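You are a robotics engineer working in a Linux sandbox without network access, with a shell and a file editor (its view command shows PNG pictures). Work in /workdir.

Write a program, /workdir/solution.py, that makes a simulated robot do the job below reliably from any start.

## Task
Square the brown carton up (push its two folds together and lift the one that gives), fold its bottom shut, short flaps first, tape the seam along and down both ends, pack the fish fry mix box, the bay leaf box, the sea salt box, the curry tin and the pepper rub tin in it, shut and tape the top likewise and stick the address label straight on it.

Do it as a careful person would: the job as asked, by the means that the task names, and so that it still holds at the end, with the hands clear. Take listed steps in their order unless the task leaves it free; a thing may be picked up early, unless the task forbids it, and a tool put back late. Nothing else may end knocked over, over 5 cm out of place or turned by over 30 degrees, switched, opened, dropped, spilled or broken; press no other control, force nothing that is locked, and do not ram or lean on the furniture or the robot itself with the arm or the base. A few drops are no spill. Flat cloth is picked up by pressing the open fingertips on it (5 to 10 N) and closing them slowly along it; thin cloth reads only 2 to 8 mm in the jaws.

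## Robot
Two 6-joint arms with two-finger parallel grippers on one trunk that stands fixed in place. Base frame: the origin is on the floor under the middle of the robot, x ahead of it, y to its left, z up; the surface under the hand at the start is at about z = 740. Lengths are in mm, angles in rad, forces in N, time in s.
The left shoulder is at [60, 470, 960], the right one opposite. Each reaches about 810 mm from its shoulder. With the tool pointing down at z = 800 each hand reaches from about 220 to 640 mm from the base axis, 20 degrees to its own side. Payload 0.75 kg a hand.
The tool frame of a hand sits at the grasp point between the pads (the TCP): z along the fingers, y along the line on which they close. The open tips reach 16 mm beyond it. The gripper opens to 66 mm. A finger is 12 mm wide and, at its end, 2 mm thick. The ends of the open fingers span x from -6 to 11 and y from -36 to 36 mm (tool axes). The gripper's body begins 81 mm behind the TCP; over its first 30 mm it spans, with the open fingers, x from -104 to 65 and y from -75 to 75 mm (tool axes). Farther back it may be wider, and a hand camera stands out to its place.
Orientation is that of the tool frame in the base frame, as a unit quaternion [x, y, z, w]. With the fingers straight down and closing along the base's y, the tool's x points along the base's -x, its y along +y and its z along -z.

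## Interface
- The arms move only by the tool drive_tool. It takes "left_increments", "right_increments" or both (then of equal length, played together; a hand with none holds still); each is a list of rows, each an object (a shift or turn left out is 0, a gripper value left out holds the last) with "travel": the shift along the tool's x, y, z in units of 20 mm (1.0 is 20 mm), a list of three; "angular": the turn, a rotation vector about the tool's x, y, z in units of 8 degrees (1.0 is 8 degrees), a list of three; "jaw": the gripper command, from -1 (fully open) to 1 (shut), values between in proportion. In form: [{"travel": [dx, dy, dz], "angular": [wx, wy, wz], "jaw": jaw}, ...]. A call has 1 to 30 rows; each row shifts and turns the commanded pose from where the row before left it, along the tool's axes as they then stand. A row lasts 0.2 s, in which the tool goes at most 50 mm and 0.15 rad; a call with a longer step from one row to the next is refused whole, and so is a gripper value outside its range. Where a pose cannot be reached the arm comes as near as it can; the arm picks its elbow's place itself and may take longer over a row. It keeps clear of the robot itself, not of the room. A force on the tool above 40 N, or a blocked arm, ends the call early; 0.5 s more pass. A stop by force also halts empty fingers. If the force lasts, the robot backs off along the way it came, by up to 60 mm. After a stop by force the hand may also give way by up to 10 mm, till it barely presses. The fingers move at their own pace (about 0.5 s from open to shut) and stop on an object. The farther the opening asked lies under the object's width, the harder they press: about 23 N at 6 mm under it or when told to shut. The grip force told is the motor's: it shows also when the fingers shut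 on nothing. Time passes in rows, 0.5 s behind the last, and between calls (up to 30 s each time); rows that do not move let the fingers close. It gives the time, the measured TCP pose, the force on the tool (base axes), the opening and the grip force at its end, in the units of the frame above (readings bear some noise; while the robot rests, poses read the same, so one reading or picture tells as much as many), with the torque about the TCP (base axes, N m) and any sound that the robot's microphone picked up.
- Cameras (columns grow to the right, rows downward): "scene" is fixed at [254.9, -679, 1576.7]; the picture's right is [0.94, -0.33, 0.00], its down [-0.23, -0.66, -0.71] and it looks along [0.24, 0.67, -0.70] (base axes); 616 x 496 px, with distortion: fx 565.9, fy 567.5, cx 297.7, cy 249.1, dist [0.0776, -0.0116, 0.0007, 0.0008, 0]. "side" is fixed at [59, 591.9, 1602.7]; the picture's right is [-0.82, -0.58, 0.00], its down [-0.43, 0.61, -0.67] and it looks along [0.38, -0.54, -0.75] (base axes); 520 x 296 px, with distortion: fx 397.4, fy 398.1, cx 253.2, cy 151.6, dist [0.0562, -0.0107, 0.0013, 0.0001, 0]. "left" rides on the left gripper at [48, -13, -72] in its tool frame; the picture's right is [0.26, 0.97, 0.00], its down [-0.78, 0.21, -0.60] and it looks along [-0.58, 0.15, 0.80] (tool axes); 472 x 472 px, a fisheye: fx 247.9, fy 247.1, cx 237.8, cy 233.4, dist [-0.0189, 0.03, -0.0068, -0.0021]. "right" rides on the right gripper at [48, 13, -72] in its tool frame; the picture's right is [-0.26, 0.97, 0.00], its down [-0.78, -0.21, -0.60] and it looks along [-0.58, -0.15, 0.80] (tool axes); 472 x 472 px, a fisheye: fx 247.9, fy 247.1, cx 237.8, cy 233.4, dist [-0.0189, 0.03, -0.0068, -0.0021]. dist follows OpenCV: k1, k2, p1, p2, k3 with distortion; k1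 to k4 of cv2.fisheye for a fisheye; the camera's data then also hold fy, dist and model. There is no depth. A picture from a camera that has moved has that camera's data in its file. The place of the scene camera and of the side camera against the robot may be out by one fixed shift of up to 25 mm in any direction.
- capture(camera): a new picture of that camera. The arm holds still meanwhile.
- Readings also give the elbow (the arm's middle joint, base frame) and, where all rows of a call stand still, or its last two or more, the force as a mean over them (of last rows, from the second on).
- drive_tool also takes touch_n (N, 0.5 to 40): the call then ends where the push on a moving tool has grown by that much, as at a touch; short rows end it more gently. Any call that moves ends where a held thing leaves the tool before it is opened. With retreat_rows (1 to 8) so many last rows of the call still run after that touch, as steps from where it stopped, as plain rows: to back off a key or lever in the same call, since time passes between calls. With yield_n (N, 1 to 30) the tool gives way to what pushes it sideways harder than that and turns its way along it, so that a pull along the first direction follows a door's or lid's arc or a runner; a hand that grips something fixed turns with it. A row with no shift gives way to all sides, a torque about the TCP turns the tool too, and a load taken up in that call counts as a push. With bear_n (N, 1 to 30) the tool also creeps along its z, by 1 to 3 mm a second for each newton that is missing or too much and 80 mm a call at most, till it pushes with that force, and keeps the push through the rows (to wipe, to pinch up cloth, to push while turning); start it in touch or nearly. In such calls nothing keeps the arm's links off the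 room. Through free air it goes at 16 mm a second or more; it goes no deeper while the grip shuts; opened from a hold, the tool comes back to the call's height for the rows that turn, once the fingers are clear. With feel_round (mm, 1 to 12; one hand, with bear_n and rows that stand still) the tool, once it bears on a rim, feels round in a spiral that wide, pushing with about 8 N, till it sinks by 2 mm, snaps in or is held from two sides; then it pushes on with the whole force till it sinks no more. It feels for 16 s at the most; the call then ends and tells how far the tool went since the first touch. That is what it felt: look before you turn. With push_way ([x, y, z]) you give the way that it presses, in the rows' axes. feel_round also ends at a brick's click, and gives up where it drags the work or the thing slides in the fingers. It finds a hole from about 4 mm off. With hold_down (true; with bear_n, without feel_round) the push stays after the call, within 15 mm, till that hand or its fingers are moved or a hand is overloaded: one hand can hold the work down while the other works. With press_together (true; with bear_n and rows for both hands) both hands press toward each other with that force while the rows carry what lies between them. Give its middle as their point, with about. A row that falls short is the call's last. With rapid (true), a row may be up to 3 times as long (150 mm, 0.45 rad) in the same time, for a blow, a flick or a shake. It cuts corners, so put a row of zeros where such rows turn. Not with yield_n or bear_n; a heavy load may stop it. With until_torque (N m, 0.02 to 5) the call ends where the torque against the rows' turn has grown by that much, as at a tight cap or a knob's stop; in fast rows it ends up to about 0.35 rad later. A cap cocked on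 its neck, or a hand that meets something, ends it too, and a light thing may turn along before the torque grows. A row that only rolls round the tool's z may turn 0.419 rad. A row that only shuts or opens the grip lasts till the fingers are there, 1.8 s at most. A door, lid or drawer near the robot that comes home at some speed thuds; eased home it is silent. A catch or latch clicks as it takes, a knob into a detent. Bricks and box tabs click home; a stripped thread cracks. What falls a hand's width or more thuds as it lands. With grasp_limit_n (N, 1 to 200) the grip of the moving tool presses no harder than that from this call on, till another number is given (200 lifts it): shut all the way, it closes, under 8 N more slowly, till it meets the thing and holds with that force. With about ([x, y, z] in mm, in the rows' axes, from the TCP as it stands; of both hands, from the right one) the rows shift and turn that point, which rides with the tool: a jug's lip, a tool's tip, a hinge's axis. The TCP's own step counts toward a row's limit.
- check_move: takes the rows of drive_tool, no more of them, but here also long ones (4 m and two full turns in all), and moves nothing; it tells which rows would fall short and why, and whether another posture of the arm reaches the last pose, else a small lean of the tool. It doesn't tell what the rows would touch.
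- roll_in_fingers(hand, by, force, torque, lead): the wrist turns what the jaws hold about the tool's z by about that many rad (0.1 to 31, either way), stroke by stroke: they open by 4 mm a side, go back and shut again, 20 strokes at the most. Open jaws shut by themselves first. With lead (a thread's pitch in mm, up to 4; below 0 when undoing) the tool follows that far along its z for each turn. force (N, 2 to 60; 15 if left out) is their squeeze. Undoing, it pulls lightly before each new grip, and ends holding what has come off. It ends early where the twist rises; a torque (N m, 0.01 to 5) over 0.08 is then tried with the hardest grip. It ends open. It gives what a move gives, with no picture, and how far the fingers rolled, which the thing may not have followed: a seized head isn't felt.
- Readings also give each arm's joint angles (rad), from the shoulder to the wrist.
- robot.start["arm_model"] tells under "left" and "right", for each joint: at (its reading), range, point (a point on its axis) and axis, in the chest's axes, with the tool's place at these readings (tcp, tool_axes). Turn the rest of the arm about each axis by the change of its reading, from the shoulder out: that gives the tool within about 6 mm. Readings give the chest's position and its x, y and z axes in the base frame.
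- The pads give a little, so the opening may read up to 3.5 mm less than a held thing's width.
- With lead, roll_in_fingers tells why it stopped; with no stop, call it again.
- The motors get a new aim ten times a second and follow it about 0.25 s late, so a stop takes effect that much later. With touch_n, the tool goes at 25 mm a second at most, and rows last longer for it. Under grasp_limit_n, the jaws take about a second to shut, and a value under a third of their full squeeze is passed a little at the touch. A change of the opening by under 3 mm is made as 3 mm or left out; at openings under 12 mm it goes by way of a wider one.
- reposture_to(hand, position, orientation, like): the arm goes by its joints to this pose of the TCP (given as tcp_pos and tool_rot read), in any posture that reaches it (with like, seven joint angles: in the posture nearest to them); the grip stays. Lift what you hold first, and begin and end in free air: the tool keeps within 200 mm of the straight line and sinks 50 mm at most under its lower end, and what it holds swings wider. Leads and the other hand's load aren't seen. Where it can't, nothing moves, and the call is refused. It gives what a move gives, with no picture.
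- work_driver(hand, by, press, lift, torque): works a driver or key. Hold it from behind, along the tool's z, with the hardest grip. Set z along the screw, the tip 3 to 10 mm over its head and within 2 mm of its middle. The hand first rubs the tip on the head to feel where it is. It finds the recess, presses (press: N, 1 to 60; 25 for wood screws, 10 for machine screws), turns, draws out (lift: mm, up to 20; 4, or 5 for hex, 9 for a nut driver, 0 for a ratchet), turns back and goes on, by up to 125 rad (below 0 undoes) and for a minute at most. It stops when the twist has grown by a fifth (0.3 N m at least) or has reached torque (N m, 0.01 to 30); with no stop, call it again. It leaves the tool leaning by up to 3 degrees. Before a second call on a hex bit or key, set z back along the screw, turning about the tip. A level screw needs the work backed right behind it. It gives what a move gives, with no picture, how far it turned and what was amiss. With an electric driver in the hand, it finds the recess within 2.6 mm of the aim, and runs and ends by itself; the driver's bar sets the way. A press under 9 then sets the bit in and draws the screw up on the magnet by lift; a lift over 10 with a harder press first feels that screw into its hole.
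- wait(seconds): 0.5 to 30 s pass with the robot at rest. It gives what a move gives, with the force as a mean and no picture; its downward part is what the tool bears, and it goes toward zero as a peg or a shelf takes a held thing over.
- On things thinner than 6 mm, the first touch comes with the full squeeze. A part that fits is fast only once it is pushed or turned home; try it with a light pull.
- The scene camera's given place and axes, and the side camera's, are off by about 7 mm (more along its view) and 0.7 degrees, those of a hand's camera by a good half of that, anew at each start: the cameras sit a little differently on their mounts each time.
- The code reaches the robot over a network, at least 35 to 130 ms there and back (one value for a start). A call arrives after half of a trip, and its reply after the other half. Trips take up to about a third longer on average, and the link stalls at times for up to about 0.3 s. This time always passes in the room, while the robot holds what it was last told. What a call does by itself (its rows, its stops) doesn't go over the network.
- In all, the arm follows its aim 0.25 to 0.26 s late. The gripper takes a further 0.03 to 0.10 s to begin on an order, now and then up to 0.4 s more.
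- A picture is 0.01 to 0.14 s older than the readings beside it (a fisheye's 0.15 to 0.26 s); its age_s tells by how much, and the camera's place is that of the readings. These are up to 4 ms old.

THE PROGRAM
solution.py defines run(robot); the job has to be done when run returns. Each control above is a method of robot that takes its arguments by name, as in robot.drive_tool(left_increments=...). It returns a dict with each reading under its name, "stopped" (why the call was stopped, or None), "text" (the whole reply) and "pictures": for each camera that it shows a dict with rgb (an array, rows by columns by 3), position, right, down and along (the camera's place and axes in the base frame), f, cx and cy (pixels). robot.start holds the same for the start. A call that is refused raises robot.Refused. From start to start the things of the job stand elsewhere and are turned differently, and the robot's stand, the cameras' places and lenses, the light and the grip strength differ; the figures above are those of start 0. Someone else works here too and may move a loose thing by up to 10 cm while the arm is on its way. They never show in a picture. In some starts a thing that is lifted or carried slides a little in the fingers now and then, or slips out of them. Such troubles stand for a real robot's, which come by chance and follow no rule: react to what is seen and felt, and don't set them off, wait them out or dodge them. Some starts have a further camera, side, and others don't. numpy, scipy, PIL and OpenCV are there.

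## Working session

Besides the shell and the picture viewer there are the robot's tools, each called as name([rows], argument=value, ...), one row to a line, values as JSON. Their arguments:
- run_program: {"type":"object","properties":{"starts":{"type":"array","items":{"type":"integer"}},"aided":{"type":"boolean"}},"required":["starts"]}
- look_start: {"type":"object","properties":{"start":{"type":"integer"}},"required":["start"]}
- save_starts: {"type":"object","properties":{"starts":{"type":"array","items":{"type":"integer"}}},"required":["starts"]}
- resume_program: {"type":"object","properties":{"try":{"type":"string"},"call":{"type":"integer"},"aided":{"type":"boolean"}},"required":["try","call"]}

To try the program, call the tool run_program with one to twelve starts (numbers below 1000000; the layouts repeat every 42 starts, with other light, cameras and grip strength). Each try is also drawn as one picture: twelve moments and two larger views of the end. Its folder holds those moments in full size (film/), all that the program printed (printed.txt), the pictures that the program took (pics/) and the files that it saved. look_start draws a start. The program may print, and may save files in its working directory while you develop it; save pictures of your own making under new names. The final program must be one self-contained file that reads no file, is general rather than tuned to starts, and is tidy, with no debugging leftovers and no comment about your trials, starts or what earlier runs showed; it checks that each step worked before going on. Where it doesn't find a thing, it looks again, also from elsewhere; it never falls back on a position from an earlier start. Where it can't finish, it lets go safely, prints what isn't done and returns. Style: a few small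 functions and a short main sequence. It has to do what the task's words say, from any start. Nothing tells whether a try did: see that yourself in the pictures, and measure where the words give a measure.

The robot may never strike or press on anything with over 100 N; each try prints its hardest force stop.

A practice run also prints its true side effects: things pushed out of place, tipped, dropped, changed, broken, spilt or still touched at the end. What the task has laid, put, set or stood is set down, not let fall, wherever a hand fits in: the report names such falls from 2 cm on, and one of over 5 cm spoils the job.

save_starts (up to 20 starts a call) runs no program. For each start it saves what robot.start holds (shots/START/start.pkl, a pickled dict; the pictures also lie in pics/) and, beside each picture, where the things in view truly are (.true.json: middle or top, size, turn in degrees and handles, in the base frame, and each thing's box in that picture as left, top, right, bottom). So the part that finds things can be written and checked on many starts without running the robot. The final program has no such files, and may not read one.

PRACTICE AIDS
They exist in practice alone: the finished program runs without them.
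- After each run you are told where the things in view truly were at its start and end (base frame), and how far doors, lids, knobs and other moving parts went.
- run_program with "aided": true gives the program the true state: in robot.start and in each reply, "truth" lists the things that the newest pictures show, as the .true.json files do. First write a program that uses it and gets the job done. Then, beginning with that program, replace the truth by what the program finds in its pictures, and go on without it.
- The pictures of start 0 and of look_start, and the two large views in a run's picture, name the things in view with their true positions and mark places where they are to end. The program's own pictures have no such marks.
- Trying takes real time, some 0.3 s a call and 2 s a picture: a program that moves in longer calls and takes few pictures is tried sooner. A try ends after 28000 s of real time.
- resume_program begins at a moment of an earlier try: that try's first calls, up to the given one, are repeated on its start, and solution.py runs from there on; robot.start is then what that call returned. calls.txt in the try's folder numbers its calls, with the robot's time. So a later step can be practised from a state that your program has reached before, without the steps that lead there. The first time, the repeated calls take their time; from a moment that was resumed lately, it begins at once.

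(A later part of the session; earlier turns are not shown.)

```bash
cd /workdir && cat src/20_vision* src/25_match* src/30_calibrate* src/35_find*
```

```text
# ---------------------------------------------------------------- pictures

class View:
    """A picture with its camera."""

    def __init__(self, picture):
        self.rgb = np.asarray(picture["rgb"])
        axes = np.column_stack([picture[key] for key in ("right", "down", "along")])
        self.T = pose(picture["position"], Rotation.from_matrix(axes).as_matrix())
        self.focal = np.array([picture["f"], picture.get("fy", picture["f"])], float)
        self.centre = np.array([picture["cx"], picture["cy"]], float)
        self.dist = np.array(picture.get("dist", np.zeros(5)), float)
        self.fisheye = picture.get("model") == "fisheye"
        self.smooth = cv2.GaussianBlur(self.rgb.astype(np.float32) / 255, (0, 0), 0.7)
        clear = self.inside(np.moveaxis(np.indices(self.rgb.shape[1::-1]), 0, -1)).T
        self.tones, self.colours = np.dstack([np.log(self.smooth + 0.04), clear]), {}

    def likeness(self, colour):
        """How much each pixel is of a colour."""
        if colour not in self.colours:
            hue, saturation, value = cv2.split(cv2.cvtColor(self.smooth, cv2.COLOR_RGB2HSV))
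            hue = (hue + 60) % 360 - 60
            margins = (np.minimum(hue - colour[0], colour[1] - hue) / 7, (value - colour[4]) / 0.15,
                       np.minimum(saturation - colour[2], colour[3] - saturation) / 0.14)
            self.colours[colour] = np.clip(np.min(margins, axis=0) + 0.5, 0, 1)
        return self.colours[colour]

    def moved(self, T):
        view = object.__new__(View)
        view.__dict__.update(self.__dict__, T=T)
        return view

    def on(self, arm):
        """The same picture with its camera where the arm's calibration puts it."""
        self.given, self.read, self.q, self.opening = self.T, arm.read, arm.q, arm.opening
        finger = np.vstack([np.linspace((x, y, 18), (4 * x - 12, 8 * y + 2, -58), 12) for x in (-4, 12) for y in (-1, 4)])
        hidden = np.zeros(self.rgb.shape[:2], np.uint8)
        for side in 1, -1:
            points = (np.maximum(finger, (-99, -1, -99)) + (0, arm.opening / 2, 0)) * (1, side, 1)
            cv2.fillConvexPoly(hidden, cv2.convexHull(self.project(apply(arm.read, points)).astype(np.int32)), 1)
        self.tones[..., 3] *= 1 - cv2.dilate(hidden, np.ones((9, 9)))
        return self.recalibrated(arm)

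    def recalibrated(self, arm):
        self.tool = arm.corrected(self.read, self.q)
        return self.moved(self.tool @ inv(self.read) @ self.given @ pose(arm.terms[-6:-3], rot(arm.terms[-3:])))

    def project(self, points):
        x, y, z = np.moveaxis((np.asarray(points, float) - self.T[:3, 3]) @ self.T[:3, :3], -1, 0)
        k = self.dist
        if self.fisheye:
            r = np.hypot(x, y) + 1e-9
            t = np.arctan2(r, z)
            scale = np.minimum(t, 1.5) * np.polyval([*k[3::-1], 1], np.minimum(t, 1.2) ** 2) / r
            u, v = x * scale, y * scale
        else:
            x, y = np.clip(x / np.maximum(z, 1), -2, 2), np.clip(y / np.maximum(z, 1), -2, 2)
            r2 = np.minimum(x * x + y * y, 1.5)
            scale = np.polyval([k[4], k[1], k[0], 1], r2)
            u = x * scale + 2 * k[2] * x * y + k[3] * (r2 + 2 * x * x)
            v = y * scale + 2 * k[3] * x * y + k[2] * (r2 + 2 * y * y)
        return np.stack([u, v], -1) * self.focal + self.centre

    def inside(self, pixels, margin=3):
        ok = ((pixels >= margin) & (pixels < np.array(self.rgb.shape[1::-1]) - margin)).all(-1)
        return ok & (np.linalg.norm(pixels - self.centre, axis=-1) < 252) if self.fisheye else ok

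    def rays(self, pixels):
        K = np.array([[self.focal[0], 0, self.centre[0]], [0, self.focal[1], self.centre[1]], [0, 0, 1]])
        undistort = cv2.fisheye.undistortPoints if self.fisheye else cv2.undistortPoints
        flat = undistort(np.array(pixels, float).reshape(-1, 1, 2), K, self.dist).reshape(-1, 2)
        return np.c_[flat, np.ones(len(flat))] @ self.T[:3, :3].T

    def on_level(self, pixels, z):
        rays = self.rays(pixels)
        return self.T[:3, 3] + rays * ((z - self.T[2, 3]) / rays[:, 2:])

    def sample(self, image, pixels):
        """Values of an image of this view's size at pixels given in an array of two or three dimensions."""
        grid = np.asarray(pixels, np.float32).reshape(len(pixels), -1, 2)
        values = cv2.remap(image, grid[..., 0], grid[..., 1], cv2.INTER_LINEAR)
        return values.reshape(pixels.shape[:-1] + image.shape[2:])



# ---------------------------------------------------------------- fitting shapes to pictures

# Colours: least and greatest hue (degrees), least and greatest saturation, least brightness.
CARD, ORANGE, RED = (29, 52, 0.2, 1.2, 0.1), (22, 47, 0.58, 1.2, 0.25), (-25, 14, 0.27, 1.2, 0.15)
YELLOW, GREEN, BLUE = (43, 68, 0.3, 1.2, 0.2), (70, 160, 0.13, 1.2, 0.08), (185, 250, 0.13, 1.2, 0.2)
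WHITE = (-99, 399, -1, 0.16, 0.45)
RANDOM = np.random.default_rng(0)

Face = namedtuple("Face", "centre u v colour round", defaults=(False,))


def block(centre, size, colour):
    a, b, c = np.diag(size) / 2
    return [Face(centre + s * w, u, v, colour) for u, v, w in ((a, b, c), (b, c, a), (c, a, b)) for s in (1, -1)]


def drum(centre, radius, height, colour):
    ends = [Face(centre + s * height / 2 * Z, radius * X, radius * Y, colour, True) for s in (1, -1)]
    outward = [rot(Z * angle * DEG)[:, 0] * radius for angle in range(0, 360, 20)]
    return ends + [Face(centre + 0.99 * out, 0.18 * np.cross(Z, out), height / 2 * Z, colour) for out in outward]


class Shape:
    """Flat faces of known colours, the least fit at which they count as seen, the faces whose edges tell,
    and whether it shows how the thing is turned."""

    def __init__(self, faces, name, least, part=None, turned=True):
        self.name, self.least, self.turned = name, least, turned
        self.centre, self.u, self.v, _, self.round = (np.array(values) for values in zip(*faces))
        self.colours = sorted({face.colour for face in faces})
        self.paint = np.array([self.colours.index(face.colour) for face in faces] + [-1])
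        self.normal = np.array([unit(np.cross(face.u, face.v)) for face in faces])
        points, tangents = [], []
        for k in part or range(len(faces)):
            centre, u, v, _, is_round = faces[k]
            corners = [u + v, v - u, -u - v, u - v]
            if is_round:
                corners = [u * np.cos(angle) + v * np.sin(angle) for angle in np.arange(0, 360, 12) * DEG]
            for a, b in zip(corners, corners[1:] + corners[:1]):
                count = int(np.linalg.norm(b - a) / 4) + 1
                points += list(centre + a + np.outer(np.arange(count) + 0.5, b - a) / count)
                tangents += [b - a] * count
        self.points, self.tangents = np.array(points), np.array(tangents)

    def hit(self, eye, points):
        """The face that a ray from the eye through each point meets first (-1: none), and how far along it."""
        rays = points - eye
        along = ((self.centre - eye) * self.normal).sum(1) / (rays @ self.normal.T + 1e-9)
        at = eye + along[..., None] * rays[:, None] - self.centre
        a, b = (((at * axis).sum(-1) / (axis * axis).sum(-1)) ** 2 for axis in (self.u, self.v))
        along[(np.where(self.round, a + b, np.maximum(a, b)) > 1) | (along <= 0)] = 99
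        return np.where(along.min(1) < 99, along.argmin(1), -1), along.min(1)

    def probes(self, view, place, reach):
        """Pairs of points to both sides of the edges in view, and the colour that each should show."""
        eye = apply(inv(place), view.T[:3, 3])
        chosen = RANDOM.choice(len(self.points), 900)
        points = self.points[chosen]
        across = np.cross(self.tangents[chosen], points - eye)
        pixel = np.linalg.norm(points - eye, axis=1) / view.focal[0]
        half = 0.8 * pixel + RANDOM.random(len(points)) * np.maximum(reach, 1.4 * pixel)
        across *= (half / np.linalg.norm(across, axis=1))[:, None]
        (a, near), (b, far) = self.hit(eye, points + across), self.hit(eye, points - across)
        unlike = (self.paint[a] != self.paint[b]) | (abs((self.normal[a] * self.normal[b]).sum(1)) < 0.85)
        ok = (a != b) & (unlike | (abs(near - far) > 0.1)) & (self.hit(eye, points)[1] > 1 - 4 / np.linalg.norm(eye))
        ok = np.flatnonzero(ok)[:260]
        return np.stack([points + across, points - across])[:, ok], self.paint[np.stack([a, b])[:, ok]]


def evidence(view, shape, probes, places):
    """For each place of a shape: how well its edges show in a view, summed, and how many of them are in sight."""
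    points, paint = probes
    pixels = view.project(points.reshape(-1, 3) @ places[:, :3, :3].transpose(0, 2, 1) + places[:, None, :3, 3])
    first, second = np.split(view.sample(view.tones, pixels), 2, axis=1)
    score = 0.6 * np.minimum(abs(first - second)[..., :3].max(-1) / 0.3, 1)
    for k, colour in enumerate(shape.colours):
        step = np.subtract(*np.split(view.sample(view.likeness(colour), pixels), 2, axis=1))
        score += step * ((paint[0] == k) * 1.0 - (paint[1] == k)) / np.maximum((paint >= 0).sum(0), 1)
    clear = first[..., 3] * second[..., 3]
    return (score * clear).sum(1), clear.sum(1)


def fit_of(views, shape, places, reach=0.0):
    """How well a shape fits the views at each of some places that lie close together (0 to 1.6)."""
    probes = [shape.probes(view, places[0], reach) for view in views]
    found = [(*evidence(view, shape, p, places), p[1].shape[1]) for view, p in zip(views, probes) if p[1].size]
    return sum(f[0] for f in found) / (1 + sum(0.5 * f[1] + 0.5 * f[2] for f in found)) + np.zeros(len(places))


def match(views, shape, guess, spread, about=(0, 0, 0)):
    """The place near `guess` at which a shape fits the views best, and how well. `spread` is what the
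    guess may be out by, as shifts (mm) and turns (degrees) about a point of the shape."""
    def places(steps):
        T = np.tile(np.eye(4), (len(steps), 1, 1))
        T[:, :3, :3] = Rotation.from_rotvec(steps[:, 3:] * spread[3:] * DEG).as_matrix()
        T[:, :3, 3] = steps[:, :3] * spread[:3] + about - T[:, :3, :3] @ about
        return guess @ T

    spread, mean, scatter, size = np.array(spread), np.zeros(6), np.eye(6), np.ptp(shape.points, axis=0).max()
    for count in (2500, 1000, 600, 400, 300, 300, 300, 300, 300, 300, 300, 300):
        steps = mean + RANDOM.normal(size=(count, 6)) @ scatter * (spread > 0)
        steps[0] = mean
        moved = places(steps[:40])[:, :3] @ np.c_[shape.points[::25], np.ones(len(shape.points[::25]))].T
        reach = np.sqrt(moved.var(0).sum(0).mean())
        best = steps[np.argsort(0.004 * (steps ** 2).sum(1) - fit_of(views, shape, places(steps), min(reach, size / 4)))[:20]]
        mean = best.mean(0)
        scatter = np.linalg.cholesky(1.5 * np.cov(best.T) + 0.06 * scatter.T @ scatter + 1e-9 * np.eye(6)).T
        if reach < 0.5:
            break
    return places(mean[None])[0], fit_of(views, shape, places(mean[None]))[0]

# ---------------------------------------------------------------- the flat carton and self-calibration

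def flat_edges():
    """Points on the flat carton's top face: place, inward direction, and kind (0 rim, 1 slot, 2 crease)."""
    lines = []
    for s in (1, -1):
        lines += [((-110, s * 131.5, 6.9), (42, s * 131.5, 12.7), -s * Y, 0),
                  ((58, s * 135.5, 13.5), (282, s * 135.5, 13), -s * Y, 0),
                  ((287, s * 55, 12.5), (287, s * 130, 12.5), -X, 0),
                  ((-117, s * 55, 6.5), (-117, s * 125, 6.5), X, 0),
                  ((50, s * 55, 13), (50, s * 125, 13), X, 1),
                  ((-110, s * 46.5, 6.9), (42, s * 46.5, 12.7), Y, 2),
                  ((58, s * 50.5, 13.5), (282, s * 50.5, 13), Y, 2)]
    points = np.vstack([np.linspace(a, b, 14) for a, b, _, _ in lines]) - 85 * X
    return points, np.repeat([line[2] for line in lines], 14, 0), np.repeat([line[3] for line in lines], 14)


def profiles(view, image, points, inward, along, reach):
    """An image sampled across edges: the profiles, their offsets, and the pixels with their normals."""
    pixels = view.project(points)
    tangent = view.project(points + along) - pixels
    tangent /= np.linalg.norm(tangent, axis=1, keepdims=True) + 1e-9
    normal = tangent[:, ::-1] * [-1, 1]
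    normal *= np.where((normal * (view.project(points + inward) - pixels)).sum(1) < 0, -1, 1)[:, None]
    offsets = np.arange(-reach - 2, reach + 2.01, 0.25)
    across = pixels[:, None] + offsets[:, None] * normal[:, None]
    values = np.mean([view.sample(image, across + d * tangent[:, None]) for d in range(-2, 3)], axis=0)
    return values, offsets[8:-8], pixels, normal


def gripper_mask(view):
    """Where a picture is dull and grey, as the robot is."""
    rgb = cv2.GaussianBlur(view.rgb, (0, 0), 1).astype(np.float32)
    dull = (rgb[..., 0] - rgb[..., 2] < 12) & (rgb[..., 1] < 150)
    return cv2.dilate(cv2.morphologyEx(dull.astype(np.uint8), cv2.MORPH_OPEN, np.ones((7, 7))), np.ones((9, 9)))


def sight_flat(view, flat, reach):
    """Camera pose relative to the flat carton, with the information matrix of (shift, turn), or None."""
    grey = cv2.GaussianBlur(view.rgb[..., :2].mean(-1).astype(np.float32), (0, 0), 0.7)
    hidden, (points, inward, kind) = gripper_mask(view), flat_edges()
    start, x = inv(flat) @ view.T, np.zeros(6)

    def camera(x):
        return view.moved(pose(start[:3, 3] + x[:3], rot(x[3:]) @ start[:3, :3]))

    card = np.median(view.sample(grey, camera(x).project(points + 25 * inward)))
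    for reach in [r for r in (26, 22, 18, 12, 8, 4, 2.5, 2.5) if r <= reach]:
        values, offsets, pixels, normal = profiles(camera(x), grey, points, inward, np.cross(inward, Z), reach)
        step = (values[:, 12:-4] - values[:, 4:-12]) * ((values[:, 16:] > 0.75 * card) | (reach <= 4))
        line = (values[:, :-16] + values[:, 16:]) / 2 - values[:, 8:-8]
        score = np.where((kind == 0)[:, None], step, line)
        found = pixels + offsets[score.argmax(1), None] * normal
        ok = (score.max(1) > np.where(kind == 2, 3, 18)) & view.inside(found) & ((kind == 0) | (reach <= 4))
        ok &= view.sample(hidden, found) == 0
        if ok.sum() < 20:
            return None
        fit = least_squares(
            lambda x: np.r_[((camera(x).project(points[ok]) - found[ok]) * normal[ok]).sum(1), x[:3] / 30, x[3:] / 0.1],
            x, loss="cauchy", f_scale=max(0.4, reach / 6), x_scale=[1, 1, 1, 0.003, 0.003, 0.003])
        x = fit.x
    if (abs(fit.fun) < 0.7).sum() < max(70, 0.7 * ok.sum()):
        return None
    return camera(x).T, fit.jac.T @ fit.jac


def solve_calibration(rig, sights, flat):
    """Fit both arms' terms and the flat carton's place to the sights. Returns the place and each sight's misfit."""
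    n = len(SPREAD)
    floor = np.diag([0.7] * 3 + [0.1 * DEG] * 3) ** 2
    for _ in range(4):
        H = np.diag(np.r_[SPREAD, SPREAD, 100, 100, 1] ** -2.0)
        g = -H @ np.r_[rig.left.terms, rig.right.terms, 0, 0, 0]
        misfits = []
        for arm, view, relative, information in sights:
            believed, seen = view.recalibrated(arm).T, flat @ relative
            error = np.r_[(seen - believed)[:3, 3], rotvec(seen @ inv(believed))]
            lever = np.block([[np.eye(3), -skew((believed - view.tool)[:3, 3])], [np.zeros((3, 3)), np.eye(3)]])
            A = np.zeros((6, 2 * n + 3))
            first = rig.arms.index(arm) * n
            A[:, first:first + n] = np.hstack([lever @ arm.basis(view.q), np.kron(np.eye(2), believed[:3, :3])])
            A[:2, -3:-1], A[:, -1] = -np.eye(2), -np.r_[np.cross(Z, (seen - flat)[:3, 3]), Z]
            B = np.kron(np.eye(2), flat[:3, :3])
            W = np.linalg.inv(B @ np.linalg.inv(information) @ B.T * 0.5 + floor)
            misfits.append(np.sqrt(error @ W @ error / 6))
            H, g = H + A.T @ W @ A, g + A.T @ W @ error
        step = np.linalg.solve(H, g)
        rig.left.terms, rig.right.terms = rig.left.terms + step[:n], rig.right.terms + step[n:2 * n]
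        flat = placed(*(flat[:2, 3] + step[-3:-1]), yaw_of(flat) + step[-1])
    return flat, np.array(misfits)


def gaze(eye, target, roll, tilt=0.5):
    """Tool pose that aims the hand's camera from about `eye` at `target`; at roll 0 the camera is uppermost."""
    along = unit(np.subtract(target, eye))
    return tool(eye, along, np.cross(along, Z)) @ turn(Z, roll) @ turn(Y, tilt) @ shift(-48, 0, 72)


def calibration_poses(arm, target):
    """Varied poses, high over the table, from which the hand's camera sees the whole flat carton."""
    poses = []
    for x, y, z, roll in ((380, 200, 1130, 0), (330, 330, 1030, -50), (470, 260, 1050, -80), (430, 150, 1150, -130),
                          (300, 220, 1060, 40), (400, 310, 1000, 80), (470, 210, 1100, 120), (340, 150, 1130, 150),
                          (420, 250, 1020, 20), (300, 290, 1120, -20)):
        eye = np.array([x, arm.side * y + 0.5 * target[1], z])
        poses.append(gaze(eye, target, arm.side * roll * DEG))
    return poses


def calibrate(rig, flat):
    """Find the arms' and cameras' errors from views of the flat carton. Returns the carton's place."""
    sights, misfits = [], []
    for k, poses in enumerate(zip(*[calibration_poses(arm, flat[:3, 3]) for arm in rig.arms])):
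        for arm, view in views_from(rig, dict(zip(rig.arms, poses))).items():
            sight = sight_flat(view, flat, 26 if k < 3 else 12)
            if sight:
                sights.append((arm, view, *sight))
                flat, misfits = solve_calibration(rig, sights, flat)
    print("   sights", [sum(sight[0] is arm for sight in sights) for arm in rig.arms], np.sort(misfits)[-3:].round(1))
    if min(sum(sight[0] is arm for sight in sights) for arm in rig.arms) < 5 or max(misfits) > 4:
        for arm in rig.arms:
            arm.terms = 0 * arm.terms
        raise Failed("the views of the flat carton do not agree")
    return flat


# ---------------------------------------------------------------- finding things

BOTTOM_UP, TOP_UP, TRAY = TABLE + 135.5, TABLE + 52.5, TABLE + 12
OPEN, CREASED, FOLDED, SHUT = (0, 0, 0, 0), (38, 38, 0, 0), (87, 87, 48, 48), (90, 90, 90, 90)
FLAT = Shape([Face(np.array([0, 0, 10.0]), 205 * X, 134 * Y, CARD)], "the flat carton", 0.5)
GUN = Shape(drum((33, 10, 30), 54, 48, ORANGE) + block((-90, -16.5, 29), (127, 23, 30), RED)
            + [Face(np.array([33, 10, 55.5]), 36.5 * X, 36.5 * Y, RED, True)], "the tape gun", 0.68)


def on_flap(hinge, out, angle, radius):
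    """Point on a flap's outer face, and its normal, when it is folded in by `angle`."""
    normal = out * np.cos(angle) + Z * np.sin(angle)
    return hinge + radius * (Z * np.cos(angle) - out * np.sin(angle)) + 2 * normal, normal


def box_shape(box, angles, part=(0, 1, 2, 3)):
    """Four walls down to the table and their flaps (left, right, near, far), folded in by `angles`."""
    walls, flaps, foot = [], [], TABLE - box[2, 3]
    for out, angle in zip((X, -X, Y, -Y), angles):
        along, (half, width, hinge) = np.cross(Z, out), (124, 89, 46.5) if out[0] else (89, 124, 50.5)
        middle, normal = on_flap((half - 2) * out + hinge * Z, out, angle * DEG, 42.5)
        walls.append(Face(half * out + (hinge + foot) / 2 * Z, width * along, (hinge - foot) / 2 * Z, CARD))
        flaps.append(Face(middle, (width - 3) * along, 42.5 * np.cross(normal, along), CARD))
    return Shape(walls + flaps, "the box", 0.33, part)


def views_from(rig, goals):
    """Pictures by the open hands from those of the goals that they can reach."""
    goals = {arm: T for arm, T in goals.items() if arm.slack(T) > 0.1}
    if goals:
        rig.swing(goals, {arm: 66 for arm in goals})
        rig.note(rig.robot.wait(seconds=0.5))
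    return {arm: rig.look(arm) for arm in goals}


def looks(rig, target, arms):
    """Pictures of a place by the given hands, each time from elsewhere."""
    def vantage(arm, back, aside, up):
        poses = [gaze(target + (-back - k, (aside - k) * arm.side, up), target, np.pi, 0.17) for k in (0, 50, 100, 150)]
        return max(poses, key=lambda T: arm.slack(T) > 0.1)

    for offsets in (100, 250, 290), (60, 150, 400), (170, 220, 330):
        views = views_from(rig, {arm: vantage(arm, *offsets) for arm in arms})
        if views:
            yield list(views.values())


def lying(views, shape, guess):
    """The place of a thing on its level, also if it has been moved from the guess, or None."""
    fits = [match(views, shape, guess, (far, far, 0, 0, 0, askew * shape.turned))
            for far, askew in ((12, 6), (20, 55), (55, 18))]
    place, quality = max(fits, key=lambda fit: fit[1] - 0.08 * gap(fit[0], guess)[1])
    return place if quality > shape.least else None


def find(rig, shape, guess, arms):
    for views in looks(rig, guess[:3, 3], arms):
        place = lying(views, shape, guess)
        if place is not None:
            return place
    raise Failed(f"{shape.name} is not found")


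def find_box(rig, guess, flaps, arms=None):
    return find(rig, box_shape(guess, flaps), guess, arms or rig.arms)


def check_flaps(rig, guess, flaps, raised, arms):
    """Find the box, whose flaps must fit clearly better than with either long one standing at `raised`."""
    def fit(angles):
        places = np.array([box @ shift(*offset) for offset in RANDOM.normal(0, 3, (60, 3))])
        return fit_of(views, box_shape(box, angles, range(4, 8)), places, 2).max()

    for views in looks(rig, guess[:3, 3], arms):
        box = lying(views, box_shape(guess, flaps), guess)
        if box is not None:
            ratio = max(fit((*flaps[:2], raised, flaps[3])), fit((*flaps[:3], raised))) / fit(flaps)
            print("   flaps", flaps, round(ratio, 2))
            if ratio < 0.92:
                return box
    raise Failed("the flaps are not down")


def find_flat(rig, guess):
    """Each camera is fitted on its own, so this works before the calibration too."""
    for views in looks(rig, guess[:3, 3], rig.arms):
        places = []
        for view in views:
            sight = sight_flat(view, match([view], FLAT, guess, (70, 70, 0, 0, 0, 18))[0], 26)
            if sight:
                T = view.T @ inv(sight[0])
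                places.append([*view.on_level(view.project(T[:3, 3]), TABLE)[0, :2], yaw_of(T)])
        if places:
            return placed(*np.mean(places, axis=0))
    raise Failed("the flat carton is not found")


def check_still(rig, shape, place, arms):
    """Look from where the hands are whether a thing has been moved while they were on their way."""
    views = [rig.look(arm) for arm in arms]
    here, quality = match(views, shape, place, (4, 4, 0, 0, 0, 2))
    seen, better = match(views, shape, place, (50, 50, 0, 0, 0, 12))
    print("   still", shape.name, round(quality, 2), round(better, 2), round(gap(seen, place)[0]))
    if better > max(1.3 * quality, shape.least) and not near(seen, place, 18, 8):
        raise Failed(f"{shape.name} has been moved")


def reach_box(rig, box, flaps, goals, openings):
    """Take the hands through goals that end close to the box."""
    rig.swing(goals[0], openings)
    rig.move(path(goals))
    check_still(rig, box_shape(box, flaps), box, goals[0])


def close_in(rig, arm, shape, guess, far, close, opening=66):
    """Look at a thing from `far` and from `close` (tool poses in its frame), and follow it if it has been moved."""
    for _ in range(4):
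        place = lying(list(views_from(rig, {arm: guess @ far}).values()), shape, guess)
        if place is not None and near(place, guess, 25, 25):
            rig.move({arm: place @ close}, openings={arm: opening})
            rig.settle({arm: place @ close}, 2)
            guess, place = place, lying([rig.look(arm)], shape, place)
            if place is not None and near(place, guess, 12, 8):
                return place
            rig.move({arm: guess @ far})
        guess = find(rig, shape, guess, [arm]) if place is None else place
    raise Failed(f"{shape.name} is not where it was seen")


def held(rig, arm, shape, hold, spread):
    """The tool's pose in the frame of the thing that it holds, which may have slid from `hold`."""
    place, quality = match([rig.look(arm)], shape, arm.pose @ inv(hold), spread, hold[:3, 3])
    return inv(place) @ arm.pose if quality > 0.55 * shape.least else hold
```

```bash
cd /workdir && cat src/40_square* src/45_flaps* src/48_carry* src/50_gun*
```

```text
# ---------------------------------------------------------------- squaring the carton up
# Flat frame: origin on the table midway between the folds, x toward the right fold, y toward the top flaps.

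LONG, SHORT, GRIP_LINE = 240.0, 170.0, -8.0


def fold_tip(arm, jaws=66):
    """Edge of the outer fingertip, which pushes on a fold."""
    return np.array([4.0, jaws / 2 * arm.side, 16.0])


def at_folds(rig, frame, span, heights, leans, tilts, force=0.0, jaws=66):
    """Goals for the outer fingertips on a frame's x axis, with the hands leaning outward and tilted toward its y."""
    goals = {}
    for arm, z, lean, tilt in zip(rig.arms, *np.broadcast_arrays(heights, leans, tilts, (0, 0))[:3]):
        s, c = arm.side * np.sin(lean * DEG), np.cos(lean * DEG)
        T = tool(np.array([-arm.side * span / 2, 0, z]), (s, 0, -c), -np.array([c, 0, s]), fold_tip(arm, jaws))
        T = frame @ T @ turn(Y, tilt * DEG, fold_tip(arm, jaws) - 7 * np.sign(tilt) * X)
        goals[arm] = arm.pressing(T, force * arm.side * frame[:3, 0])
    return goals


def span_at(opening):
    """Distance between the fingertips in the two folds when the walls stand open by an angle."""
    return 2 + np.hypot(LONG + SHORT * np.cos(opening * DEG), SHORT * np.sin(opening * DEG))


def fold_span(rig):
    left, right = (apply(arm.pose, fold_tip(arm)) for arm in rig.arms)
    return np.linalg.norm(left - right)


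def tilts_for(frame):
    """The more the carton lies askew, the more the hands tilt to keep their wrists bent."""
    return np.multiply((0.6, -0.3), yaw_of(frame) / DEG + 90)


def feel_table(rig, line):
    """Lower the fingertips beside the folds till they touch. Returns the heights that they read there."""
    def beside(z):
        return at_folds(rig, line @ shift(2), 428, z, 18, tilts_for(line))

    def height(arm):
        return apply(arm.pose, fold_tip(arm))[2] - apply(beside(0.7)[arm], fold_tip(arm))[2]

    rig.swing(beside(120), {arm: 66 for arm in rig.arms})
    rig.move(beside(35))
    rig.settle(beside(35), 3)
    check_still(rig, FLAT, line @ shift(y=-GRIP_LINE), rig.arms)
    for arm, T in beside(-35).items():
        for force in 7, 9, 11:
            rig.move({arm: T}, 20, touch_n=force)
            if height(arm) < 3:
                break
    return np.clip([height(arm) for arm in rig.arms], -6, 6)


def crack_open(rig, line):
    """Push the two folds together, with the fingertips at the height of their creases, and lift them a little."""
    def squeezing(span, force):
        return at_folds(rig, line, span, creases, 18, tilts_for(line), force)

    creases = feel_table(rig, line) + (3.5, 9.0)
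    rig.move(squeezing(418, 0), 40)
    rig.settle(squeezing(418, 0), 0.7)
    force = min(16, *(58 / gap(squeezing(408, 1)[arm], T)[0] for arm, T in squeezing(408, 0).items()))
    rig.move(squeezing(408, force), 40)
    for heights, leans, most in (((5, 33), (21, 18), 16), ((16, 56), (31, 23), 10)):
        rig.move(at_folds(rig, line, 408, heights, leans, tilts_for(line), min(force, most)), 50)
    if not 370 < fold_span(rig) < 409:
        rig.move(path([at_folds(rig, line, span, z, 18, tilts_for(line)) for span, z in ((400, 16), (425, 20), (425, 120))]), 80)
        raise Failed("the carton has not opened")


def stand_up(rig, line, spot):
    """Roll the opening carton upright between its folds, bottom up, and bend it so far past square that it stays square."""
    def rising(t, roll, z, opening, lean, force):
        frame = between(line, spot @ shift(y=-25), t)
        tilts = tilts_for(frame) - np.interp(roll, [60, 90], [0, 8])
        return at_folds(rig, frame @ shift(z=z) @ turn(X, -roll * DEG), span_at(opening), 0, lean, tilts, force)

    def upright(t, opening, force):
        frame = spot @ shift(0, 25 * t - 25, 182) @ turn(Z, 40 * t * DEG) @ turn(X, -90 * DEG)
        goals = at_folds(rig, frame, span_at(opening), 0, (90 - 22 * t, 90 + 22 * t), -12 - 14 * t, force, 14)
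        return {**goals, rig.right: shift(z=-26 * t) @ goals[rig.right]}

    slide = [at_folds(rig, T, 407, (22, 58), (31, 23), tilts_for(T), 9) for T in (between(line, spot, t) for t in (0.3, 0.6))]
    steps = ((0.8, 0, 85, 28, 50, 7), (1, 0, 125, 34, 75, 6), (1, 0, 150, 40, 90, 5.5), (1, 22, 175, 44, 90, 5),
             (1, 45, 190, 48, 90, 5), (1, 68, 190, 53, 90, 4.5), (1, 90, 185, 58, 90, 4))
    rig.move(path(slide), 70)
    rig.move(path([rising(*step) for step in steps]), 110)
    rig.move(path([upright(t, 60 + 12 * t, 4) for t in np.linspace(0, 1, 6)]), 100, {arm: 14 for arm in rig.arms})
    rig.move(path([upright(1, opening, 2.5) for opening in np.linspace(78, 132, 7)]), 90)
    rig.move(path([upright(1, opening, 0) for opening in (120, 105, 90, 75, 60)]), 80)
    rig.move({arm: shift(z=1020 - arm.goal[2, 3]) @ arm.goal @ shift(z=-30) for arm in rig.arms})


# ---------------------------------------------------------------- flaps
# Box frame: origin in the middle between the walls, x along the seam toward the left hand, z up.

def heading(azimuth):
    return np.array([np.cos(azimuth), np.sin(azimuth), 0.0])


def fingertips(p, outward, elevation, normal):
    """Hand, camera up, that comes from `outward` at an elevation and touches a face of that normal at p."""
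    T = tool(p, -outward * np.cos(elevation) - Z * np.sin(elevation), np.cross(Z, outward))
    return T @ shift(-np.clip(4 - 40 * (T[:3, 0] @ normal), -3, 11), 0, -16)


def on_short_flap(box, arm, angle):
    out = arm.side * X
    p, normal = on_flap(122 * out + 46.5 * Z, out, angle * DEG, 58)
    return box @ fingertips(p, out, np.interp(angle, [0, 137], [46, 72]) * DEG, normal)


def on_near_flap(box, arm, angle, force):
    p, normal = on_flap(87 * Y + 50.5 * Z, Y, angle * DEG, 55)
    return arm.pressing(box @ fingertips(p, unit(Y - X), 50 * DEG, normal), -force * box[:3, :3] @ normal)


def on_far_flap(box, arm, angle, force):
    """Open hand whose one fingertip pushes the far flap; when that is shut, the other rests on the near flap."""
    p, normal = on_flap(-87 * Y + 50.5 * Z, -Y, angle * DEG, np.interp(angle, [45, 90], [66, 54]))
    return arm.pressing(box @ tool(p + 80 * X, -X - 1.3 * Z, -Y, (11, 33, 16)), -force * box[:3, :3] @ normal)


def beside_seam(box, arm, force):
    """Shut left hand that holds the box down by its far flap, out of the tape gun's way."""
    T = tool(np.array([30, -68, 52.5]), (-1, 1, -1.5), -X - Y, (11, 0, 16))
    return arm.pressing(box @ T, -force * Z)


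def astride(box, arm, opening, x, y, z, roll, down=0.0, slope=24):
    """Open hand at its end of the box: one fingertip at (x, y, z) on the short flap, the other outside a long flap."""
    out = arm.side * X
    T = tool(np.array([arm.side * x, -arm.side * y, z]), -out - Z * np.tan(slope * DEG), np.cross(Z, out))
    return arm.pressing(box @ T @ turn(Z, roll * DEG) @ shift(-4, -1 - opening / 2, -16), -down * Z)


def prefold(rig, box):
    """Fold the short flaps in once, which breaks their creases and forces the walls square."""
    way = [{arm: shift(z=z) @ on_short_flap(box, arm, -33) for arm in rig.arms} for z in (50, 0)]
    reach_box(rig, box, OPEN, way, {arm: 30 for arm in rig.arms})
    angles = (0, 15, 30, 45, 60, 75, 90, 60, 30, 0)
    rig.move({arm: [on_short_flap(box, arm, angle) for angle in angles] for arm in rig.arms}, 90)
    rig.lift(60, *rig.arms)


def fold_flaps(rig, box):
    """Hold the short flaps down with one finger of each hand while the other finger rolls a long flap over them."""
    def go(arms, opening, *places):
        rig.move({arm: [astride(box, arm, opening, *place) for place in places] for arm in arms}, 80,
                 {arm: opening for arm in arms})

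    way = [{arm: astride(box, arm, 66, x, 42, z, 10) for arm in rig.arms} for x, z in ((170, 150), (150, 110))]
    reach_box(rig, box, CREASED, way, {arm: 66 for arm in rig.arms})
    go(rig.arms, 66, (120, 42, 102, 10), (100, 40, 96, 10, 2), (86, 40, 80, 10, 5), (80, 38, 62, 15, 7), (80, 38, 50, 20, 9))
    for arm in rig.right, rig.left:
        go([arm], 66, (82, 35, 50, 45, 10), (84, 33, 50, 75, 11))
        go([arm], 46, (84, 31, 50, 80, 11), (86, 31, 49, 102, 12), (88, 33, 53, 102, 6), (112, 33, 54, 96, 4, 32),
           (126, 28, 54, 88, 3, 46))
        go([arm], 60, (142, 18, 54, 80, 3, 55), (156, 16, 52, 78, 3, 55), (156, 12, 36, 78, 6, 55), (154, 10, 18, 78, 10, 55))
    go(rig.arms, 60, (156, 14, 45, 78, 0, 55), (180, 26, 100, 78, 0, 45), (190, 42, 160, 84, 0, 35))


def shut_long_flaps(rig, box):
    """Shut the long flaps and leave the left hand holding both down."""
    left, right = rig.arms
    way = [{right: shift(z=z) @ on_near_flap(box, right, 15, 0), left: shift(z=z) @ on_far_flap(box, left, 0, 0)} for z in (75, 0)]
    reach_box(rig, box, FOLDED, way, {right: 0, left: 66})
    rig.move({right: [on_near_flap(box, right, *step) for step in ((30, 0), (50, 2), (70, 5), (90, 10))]}, 80)
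    steps = ((25, 1), (45, 6), (60, 6), (75, 7), (90, 10))
    rig.move({left: [on_far_flap(box, left, *step) for step in steps]}, 80)
    rig.lift(100, right)


# ---------------------------------------------------------------- moving the box

CORNER, PIVOT = np.array([124.0, -89.0, 0.0]), -22.0


def on_end_walls(rig, box, room=0.0, force=0.0):
    """Goals for shut fingertips on the two end walls."""
    goals = {}
    for arm in rig.arms:
        normal = arm.side * box[:3, 0]
        along = -heading((94 if arm is rig.left else -74) * DEG) - 0.62 * Z
        T = tool(apply(box, (arm.side * 125, 0, 22)), along, np.cross(Z, along), (-3, 0, 16))
        goals[arm] = arm.pressing(T @ shift(z=-room), -force * normal)
    return goals


def carry_box(rig, box, to, flaps):
    """Clamp the box between its end walls, gently while no flaps brace it, and set it down at another place."""
    force = 4.5 if box[2, 3] > TOP_UP and flaps in (OPEN, CREASED) else 7
    way = [on_end_walls(rig, shift(z=50) @ box, 80), on_end_walls(rig, box, 50), on_end_walls(rig, box, 22)]
    reach_box(rig, box, flaps, way, {arm: 0 for arm in rig.arms})
    rig.move(on_end_walls(rig, box, 0, force), 40)
    lifted = [shift(z=15) @ between(box, to, t) for t in np.linspace(0, 1, 7)]
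    rig.move(path([on_end_walls(rig, T, 0, force) for T in lifted + [to]]), 80)
    rig.move(path([on_end_walls(rig, to, 12), on_end_walls(rig, to, 50), on_end_walls(rig, shift(z=50) @ to, 80)]), 100)


def place_box(rig, job, spot, flaps):
    """Find the box, and carry it to a spot unless it is about there."""
    for _ in range(3):
        job.box = find_box(rig, job.box, flaps)
        if near(job.box, spot, 28, 10):
            return job.box
        carry_box(rig, job.box, spot, flaps)
        job.box = spot
    raise Failed("the box does not get to its place")


def on_corners(rig, box, room=0.0, force=0.0):
    """Goals for open hands astride two opposite edges of the box, leaning toward where the arms come from."""
    goals = {}
    for arm in rig.arms:
        out = arm.side * unit(X - Y)
        want = box[:3, :3].T @ unit(heading((80 if arm is rig.left else -92) * DEG) + 0.6 * Z)
        swerve = np.clip(np.arctan2(np.cross(out, want)[2], out @ want), -0.4, 0.4)
        rise, level = np.clip(np.arcsin(want[2]), -0.55, 0.55), rot(Z * swerve) @ out
        middle = arm.side * CORNER + PIVOT * Z - 33 * rot(-Z * swerve) @ out + room * level
        T = tool(middle, -level * np.cos(rise) - Z * np.sin(rise), np.cross(Z, level), (4, 0, 16))
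        goals[arm] = arm.pressing(box @ T, -force * box[:3, :3] @ unit(arm.side * CORNER))
    return goals


def roll_over(rig, box, spot):
    """Turn the box over about the diagonal between two opposite edges. Returns where it should then stand."""
    yaw = 72 * DEG - yaw_of(box) - 2 * np.arctan2(CORNER[1], CORNER[0])
    way = []
    for t in np.linspace(0, 1, 25):
        height = np.interp(t, [0, 0.2, 0.75, 1], [BOTTOM_UP + PIVOT, 950, 950, TOP_UP - PIVOT])
        R = rot(Z * yaw * t ** 2) @ box[:3, :3] @ rot(unit(CORNER) * -np.pi * np.clip((t - 0.05) / 0.85, 0, 1))
        way.append(pose(np.r_[box[:2, 3] + t * (spot - box[:2, 3]), height], R) @ shift(z=-PIVOT))
    start = [on_corners(rig, shift(z=130) @ box, 70), on_corners(rig, box, 60), on_corners(rig, box, 25)]
    reach_box(rig, box, SHUT, start, {arm: 66 for arm in rig.arms})
    rig.move(on_corners(rig, box, 0, 8), 40)
    rig.move(path([on_corners(rig, T, 0, 8) for T in way]), 100)
    rig.move(path([on_corners(rig, way[-1], 12), on_corners(rig, way[-1], 60),
                   on_corners(rig, shift(z=130) @ way[-1], 70)]), 100)
    return placed(*spot, 72 * DEG, TOP_UP)


# ---------------------------------------------------------------- the tape gun
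# Gun frame: x to the nose, z up along the roller while the gun lies on its side, origin on the table.

ROLLER, ROLLER_RADIUS = np.array([139.5, -47.5, 29.0]), 12.0
GUN_WEIGHT, GUN_CENTRE = 3.7, np.array([38.0, 14.0, 29.0])
TOP_GRIP = tool(np.array([-52, -14, 29.0]), -Z, Y)
WORK_GRIP = tool(np.array([-52, -14, 22.0]), (np.sin(42 * DEG), 0, -np.cos(42 * DEG)), -Y)
ROOF, END = 52.5 + ROLLER_RADIUS, 124 + ROLLER_RADIUS


def gun_rolled(lying, t):
    """The gun part t of the way from lying to standing on its roller, whose lower rim stays in place."""
    rim = ROLLER * (1, 1, 0) - ROLLER_RADIUS * Y
    return (lying @ pose(rim) @ turn(Z, -35 * DEG * t) @ turn(X, 90 * DEG * t)
            @ turn(Z, -35 * DEG * t, ROLLER_RADIUS * Y) @ pose(-rim))


def gun_upright(box, centre, pitch):
    """The gun with its roller's middle at `centre` of the box frame, trailing along the seam, handle up by `pitch`."""
    return box @ pose(centre, np.column_stack([-X, Z, Y])) @ turn(Z, -pitch * DEG) @ pose(-ROLLER)


def parking_place(arm, flat, gun):
    """Where the gun is clear of the carton and lies right for the wrist."""
    x, y = np.clip(gun[0, 3], 388, 470), min(-465, apply(flat, (205, 0, 0))[1] - 150)
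    return placed(x, y, np.arctan2(y - arm.shoulder[1], x - 150) - 36 * DEG)


def held_gun(rig, hold):
    return held(rig, rig.right, GUN, hold, (7, 1.5, 7, 2, 4, 2))


def grasp_gun(rig, guess, grip):
    """Take the lying gun by its handle. Returns where it lies."""
    arm = rig.right
    gun = close_in(rig, arm, GUN, guess, shift(40 * (grip is TOP_GRIP), 0, 200) @ grip, shift(z=60) @ grip, 56)
    rig.move({arm: gun @ grip}, 60)
    rig.settle({arm: gun @ grip})
    rig.grip({arm: 0})
    if not 17 < arm.opening < 28:
        raise Failed("the tape gun is not in the hand")
    return gun


def slide_gun(rig, gun, to):
    """Slide the grasped gun over the table and let it go."""
    arm = rig.right
    rig.move({arm: [shift(z=3) @ between(gun, to, t) @ TOP_GRIP for t in np.linspace(0.2, 1, 5)]}, 80)
    rig.grip({arm: 56})
    rig.lift(200, arm)


def place_gun(rig, job, spot):
    """Find the gun, and slide it to a spot unless it is about there."""
    for _ in range(3):
        job.gun = find(rig, GUN, job.gun, [rig.right])
        if near(job.gun, spot, 25, 10):
            return
        slide_gun(rig, grasp_gun(rig, job.gun, TOP_GRIP), spot)
        job.gun = spot
    raise Failed("the tape gun does not get to its place")


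def take_gun(rig, guess):
    """Roll the gun upright on the table, where its weight cannot twist it in the fingers, and lift it."""
    arm, gun = rig.right, grasp_gun(rig, guess, WORK_GRIP)
    hold = inv(gun) @ arm.pose
    rig.move({arm: [gun_rolled(gun, t) @ hold for t in np.linspace(0.1, 1, 10)]}, 120)
    rig.lift(120, arm)
    return held_gun(rig, hold)


def lay_gun(rig, hold, place):
    arm = rig.right
    rig.swing({arm: shift(z=150) @ gun_rolled(place, 1) @ hold})
    hold = held_gun(rig, hold)
    rig.move({arm: shift(z=25) @ gun_rolled(place, 1) @ hold})
    rig.move({arm: [shift(z=3) @ gun_rolled(place, t) @ hold for t in np.linspace(1, 0, 11)]}, 100)
    rig.grip({arm: 56})
    rig.lift(200, arm)


class Taping:
    """Steers the held gun's roller in the box frame. Each stretch of tape that sticks is heard to rip off the roll."""

    def __init__(self, rig, box, hold):
        self.rig, self.arm, self.box, self.hold = rig, rig.right, box, hold
        self.bias = np.zeros(3)
        rig.sounds.clear()

    @property
    def roller(self):
        return apply(inv(self.box) @ self.arm.pose @ inv(self.hold), ROLLER)

    def goal(self, x, z, pitch, push=np.zeros(3)):
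        gun = gun_upright(self.box, self.bias + (x, 0, z), pitch)
        T = self.arm.pressing(gun @ self.hold, GUN_WEIGHT * Z, apply(gun, GUN_CENTRE))
        return self.arm.pressing(T, self.box[:3, :3] @ push, apply(gun, ROLLER))

    def go(self, *places, speed=50):
        self.rig.move({self.arm: [self.goal(*place) for place in places]}, speed)

    def hover(self, x, z, pitch):
        """Bring the roller down to a place in free air, and learn how far the arm falls short there."""
        self.go((x, z + 24, pitch), (x, z, pitch), speed=80)
        self.hold = held_gun(self.rig, self.hold)
        self.bias = np.clip(self.bias + (x, 0, z) - self.roller, -30, 30)

    def press(self, x, z, pitch, way, forces):
        """Push the roller on with growing force till one more stretch has been heard to stick."""
        for force in forces:
            self.go((x, z, pitch, force * way), speed=50)
            if "rip" in self.rig.sounds:
                self.rig.sounds.remove("rip")
                return True
        return False

    def stick(self, x, z, pitch, way):
        """Stick the stretch at a place, coming from free air."""
        for lower in (0, 8, -6):
            self.hover(x - 12 * way[0], z - lower - 12 * way[2], pitch)
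            if self.press(x, z - lower * abs(way[0]), pitch, way, (3, 5, 7, 9, 11)):
                return
        raise Failed("the tape does not stick")

    def along_wall(self, end, pitch):
        """Stick both stretches of an end wall, in the order in which the tape runs."""
        for z in (44, 16)[::end]:
            self.stick(end * END, z, pitch, -end * X)
            self.go((end * (END + 12), z, pitch))

    def along_roof(self, first, last):
        """Stick the seam's stretches from `first` up to `last`. Returns how many of them were not heard."""
        silent = 0
        for x in 20 * np.arange(first, last) - 110:
            if x == -110:
                self.stick(x, ROOF, 90, -Z)
            else:
                silent += not self.press(x, ROOF, 90, -Z, (6, 8.5, 11))
            self.bias[:2] += 0.5 * ((x, 0) - self.roller[:2])
        self.rig.sounds.clear()
        self.go((x, ROOF + 15, 90))
        return silent

    def cut(self):
        """Tilt the blade against the tape and draw the gun away till the tape parts."""
        for place in ((175, 15, 45), (190, 45, 70), (195, 85, 80), (195, 125, 80), (195, 165, 80)):
            self.go(place, speed=80)
            if "snap" in self.rig.sounds:
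                return
        raise Failed("the tape is not cut")

    def leave(self):
        """Take the gun up and away from the box."""
        self.go((self.roller[0] * 0.8, 190, 85), (-100, 190, 90), speed=150)


def tape_seam(rig, box, taping):
    """Run the tape up one end wall, along the seam and down the other, while the left hand holds the box."""
    left = rig.left
    rig.swing({rig.right: taping.goal(-175, 90, 110)})
    taping.along_wall(-1, 110)
    taping.go((-146, 78, 100), speed=80)
    silent = taping.along_roof(0, 5)
    rig.lift(60, left, speed=60)
    rig.swing({left: shift(z=60) @ beside_seam(box, left, 0)}, {left: 0})
    rig.move({left: [shift(z=20) @ beside_seam(box, left, 0), beside_seam(box, left, 9)]}, 80)
    silent += taping.along_roof(5, 12)
    taping.go((135, 82, 60), (150, 65, 35), speed=80)
    taping.along_wall(1, 35)
    taping.cut()
    print("   silent", silent)
    if silent > 3:
        raise Failed("the tape is not stuck all along the seam")
```

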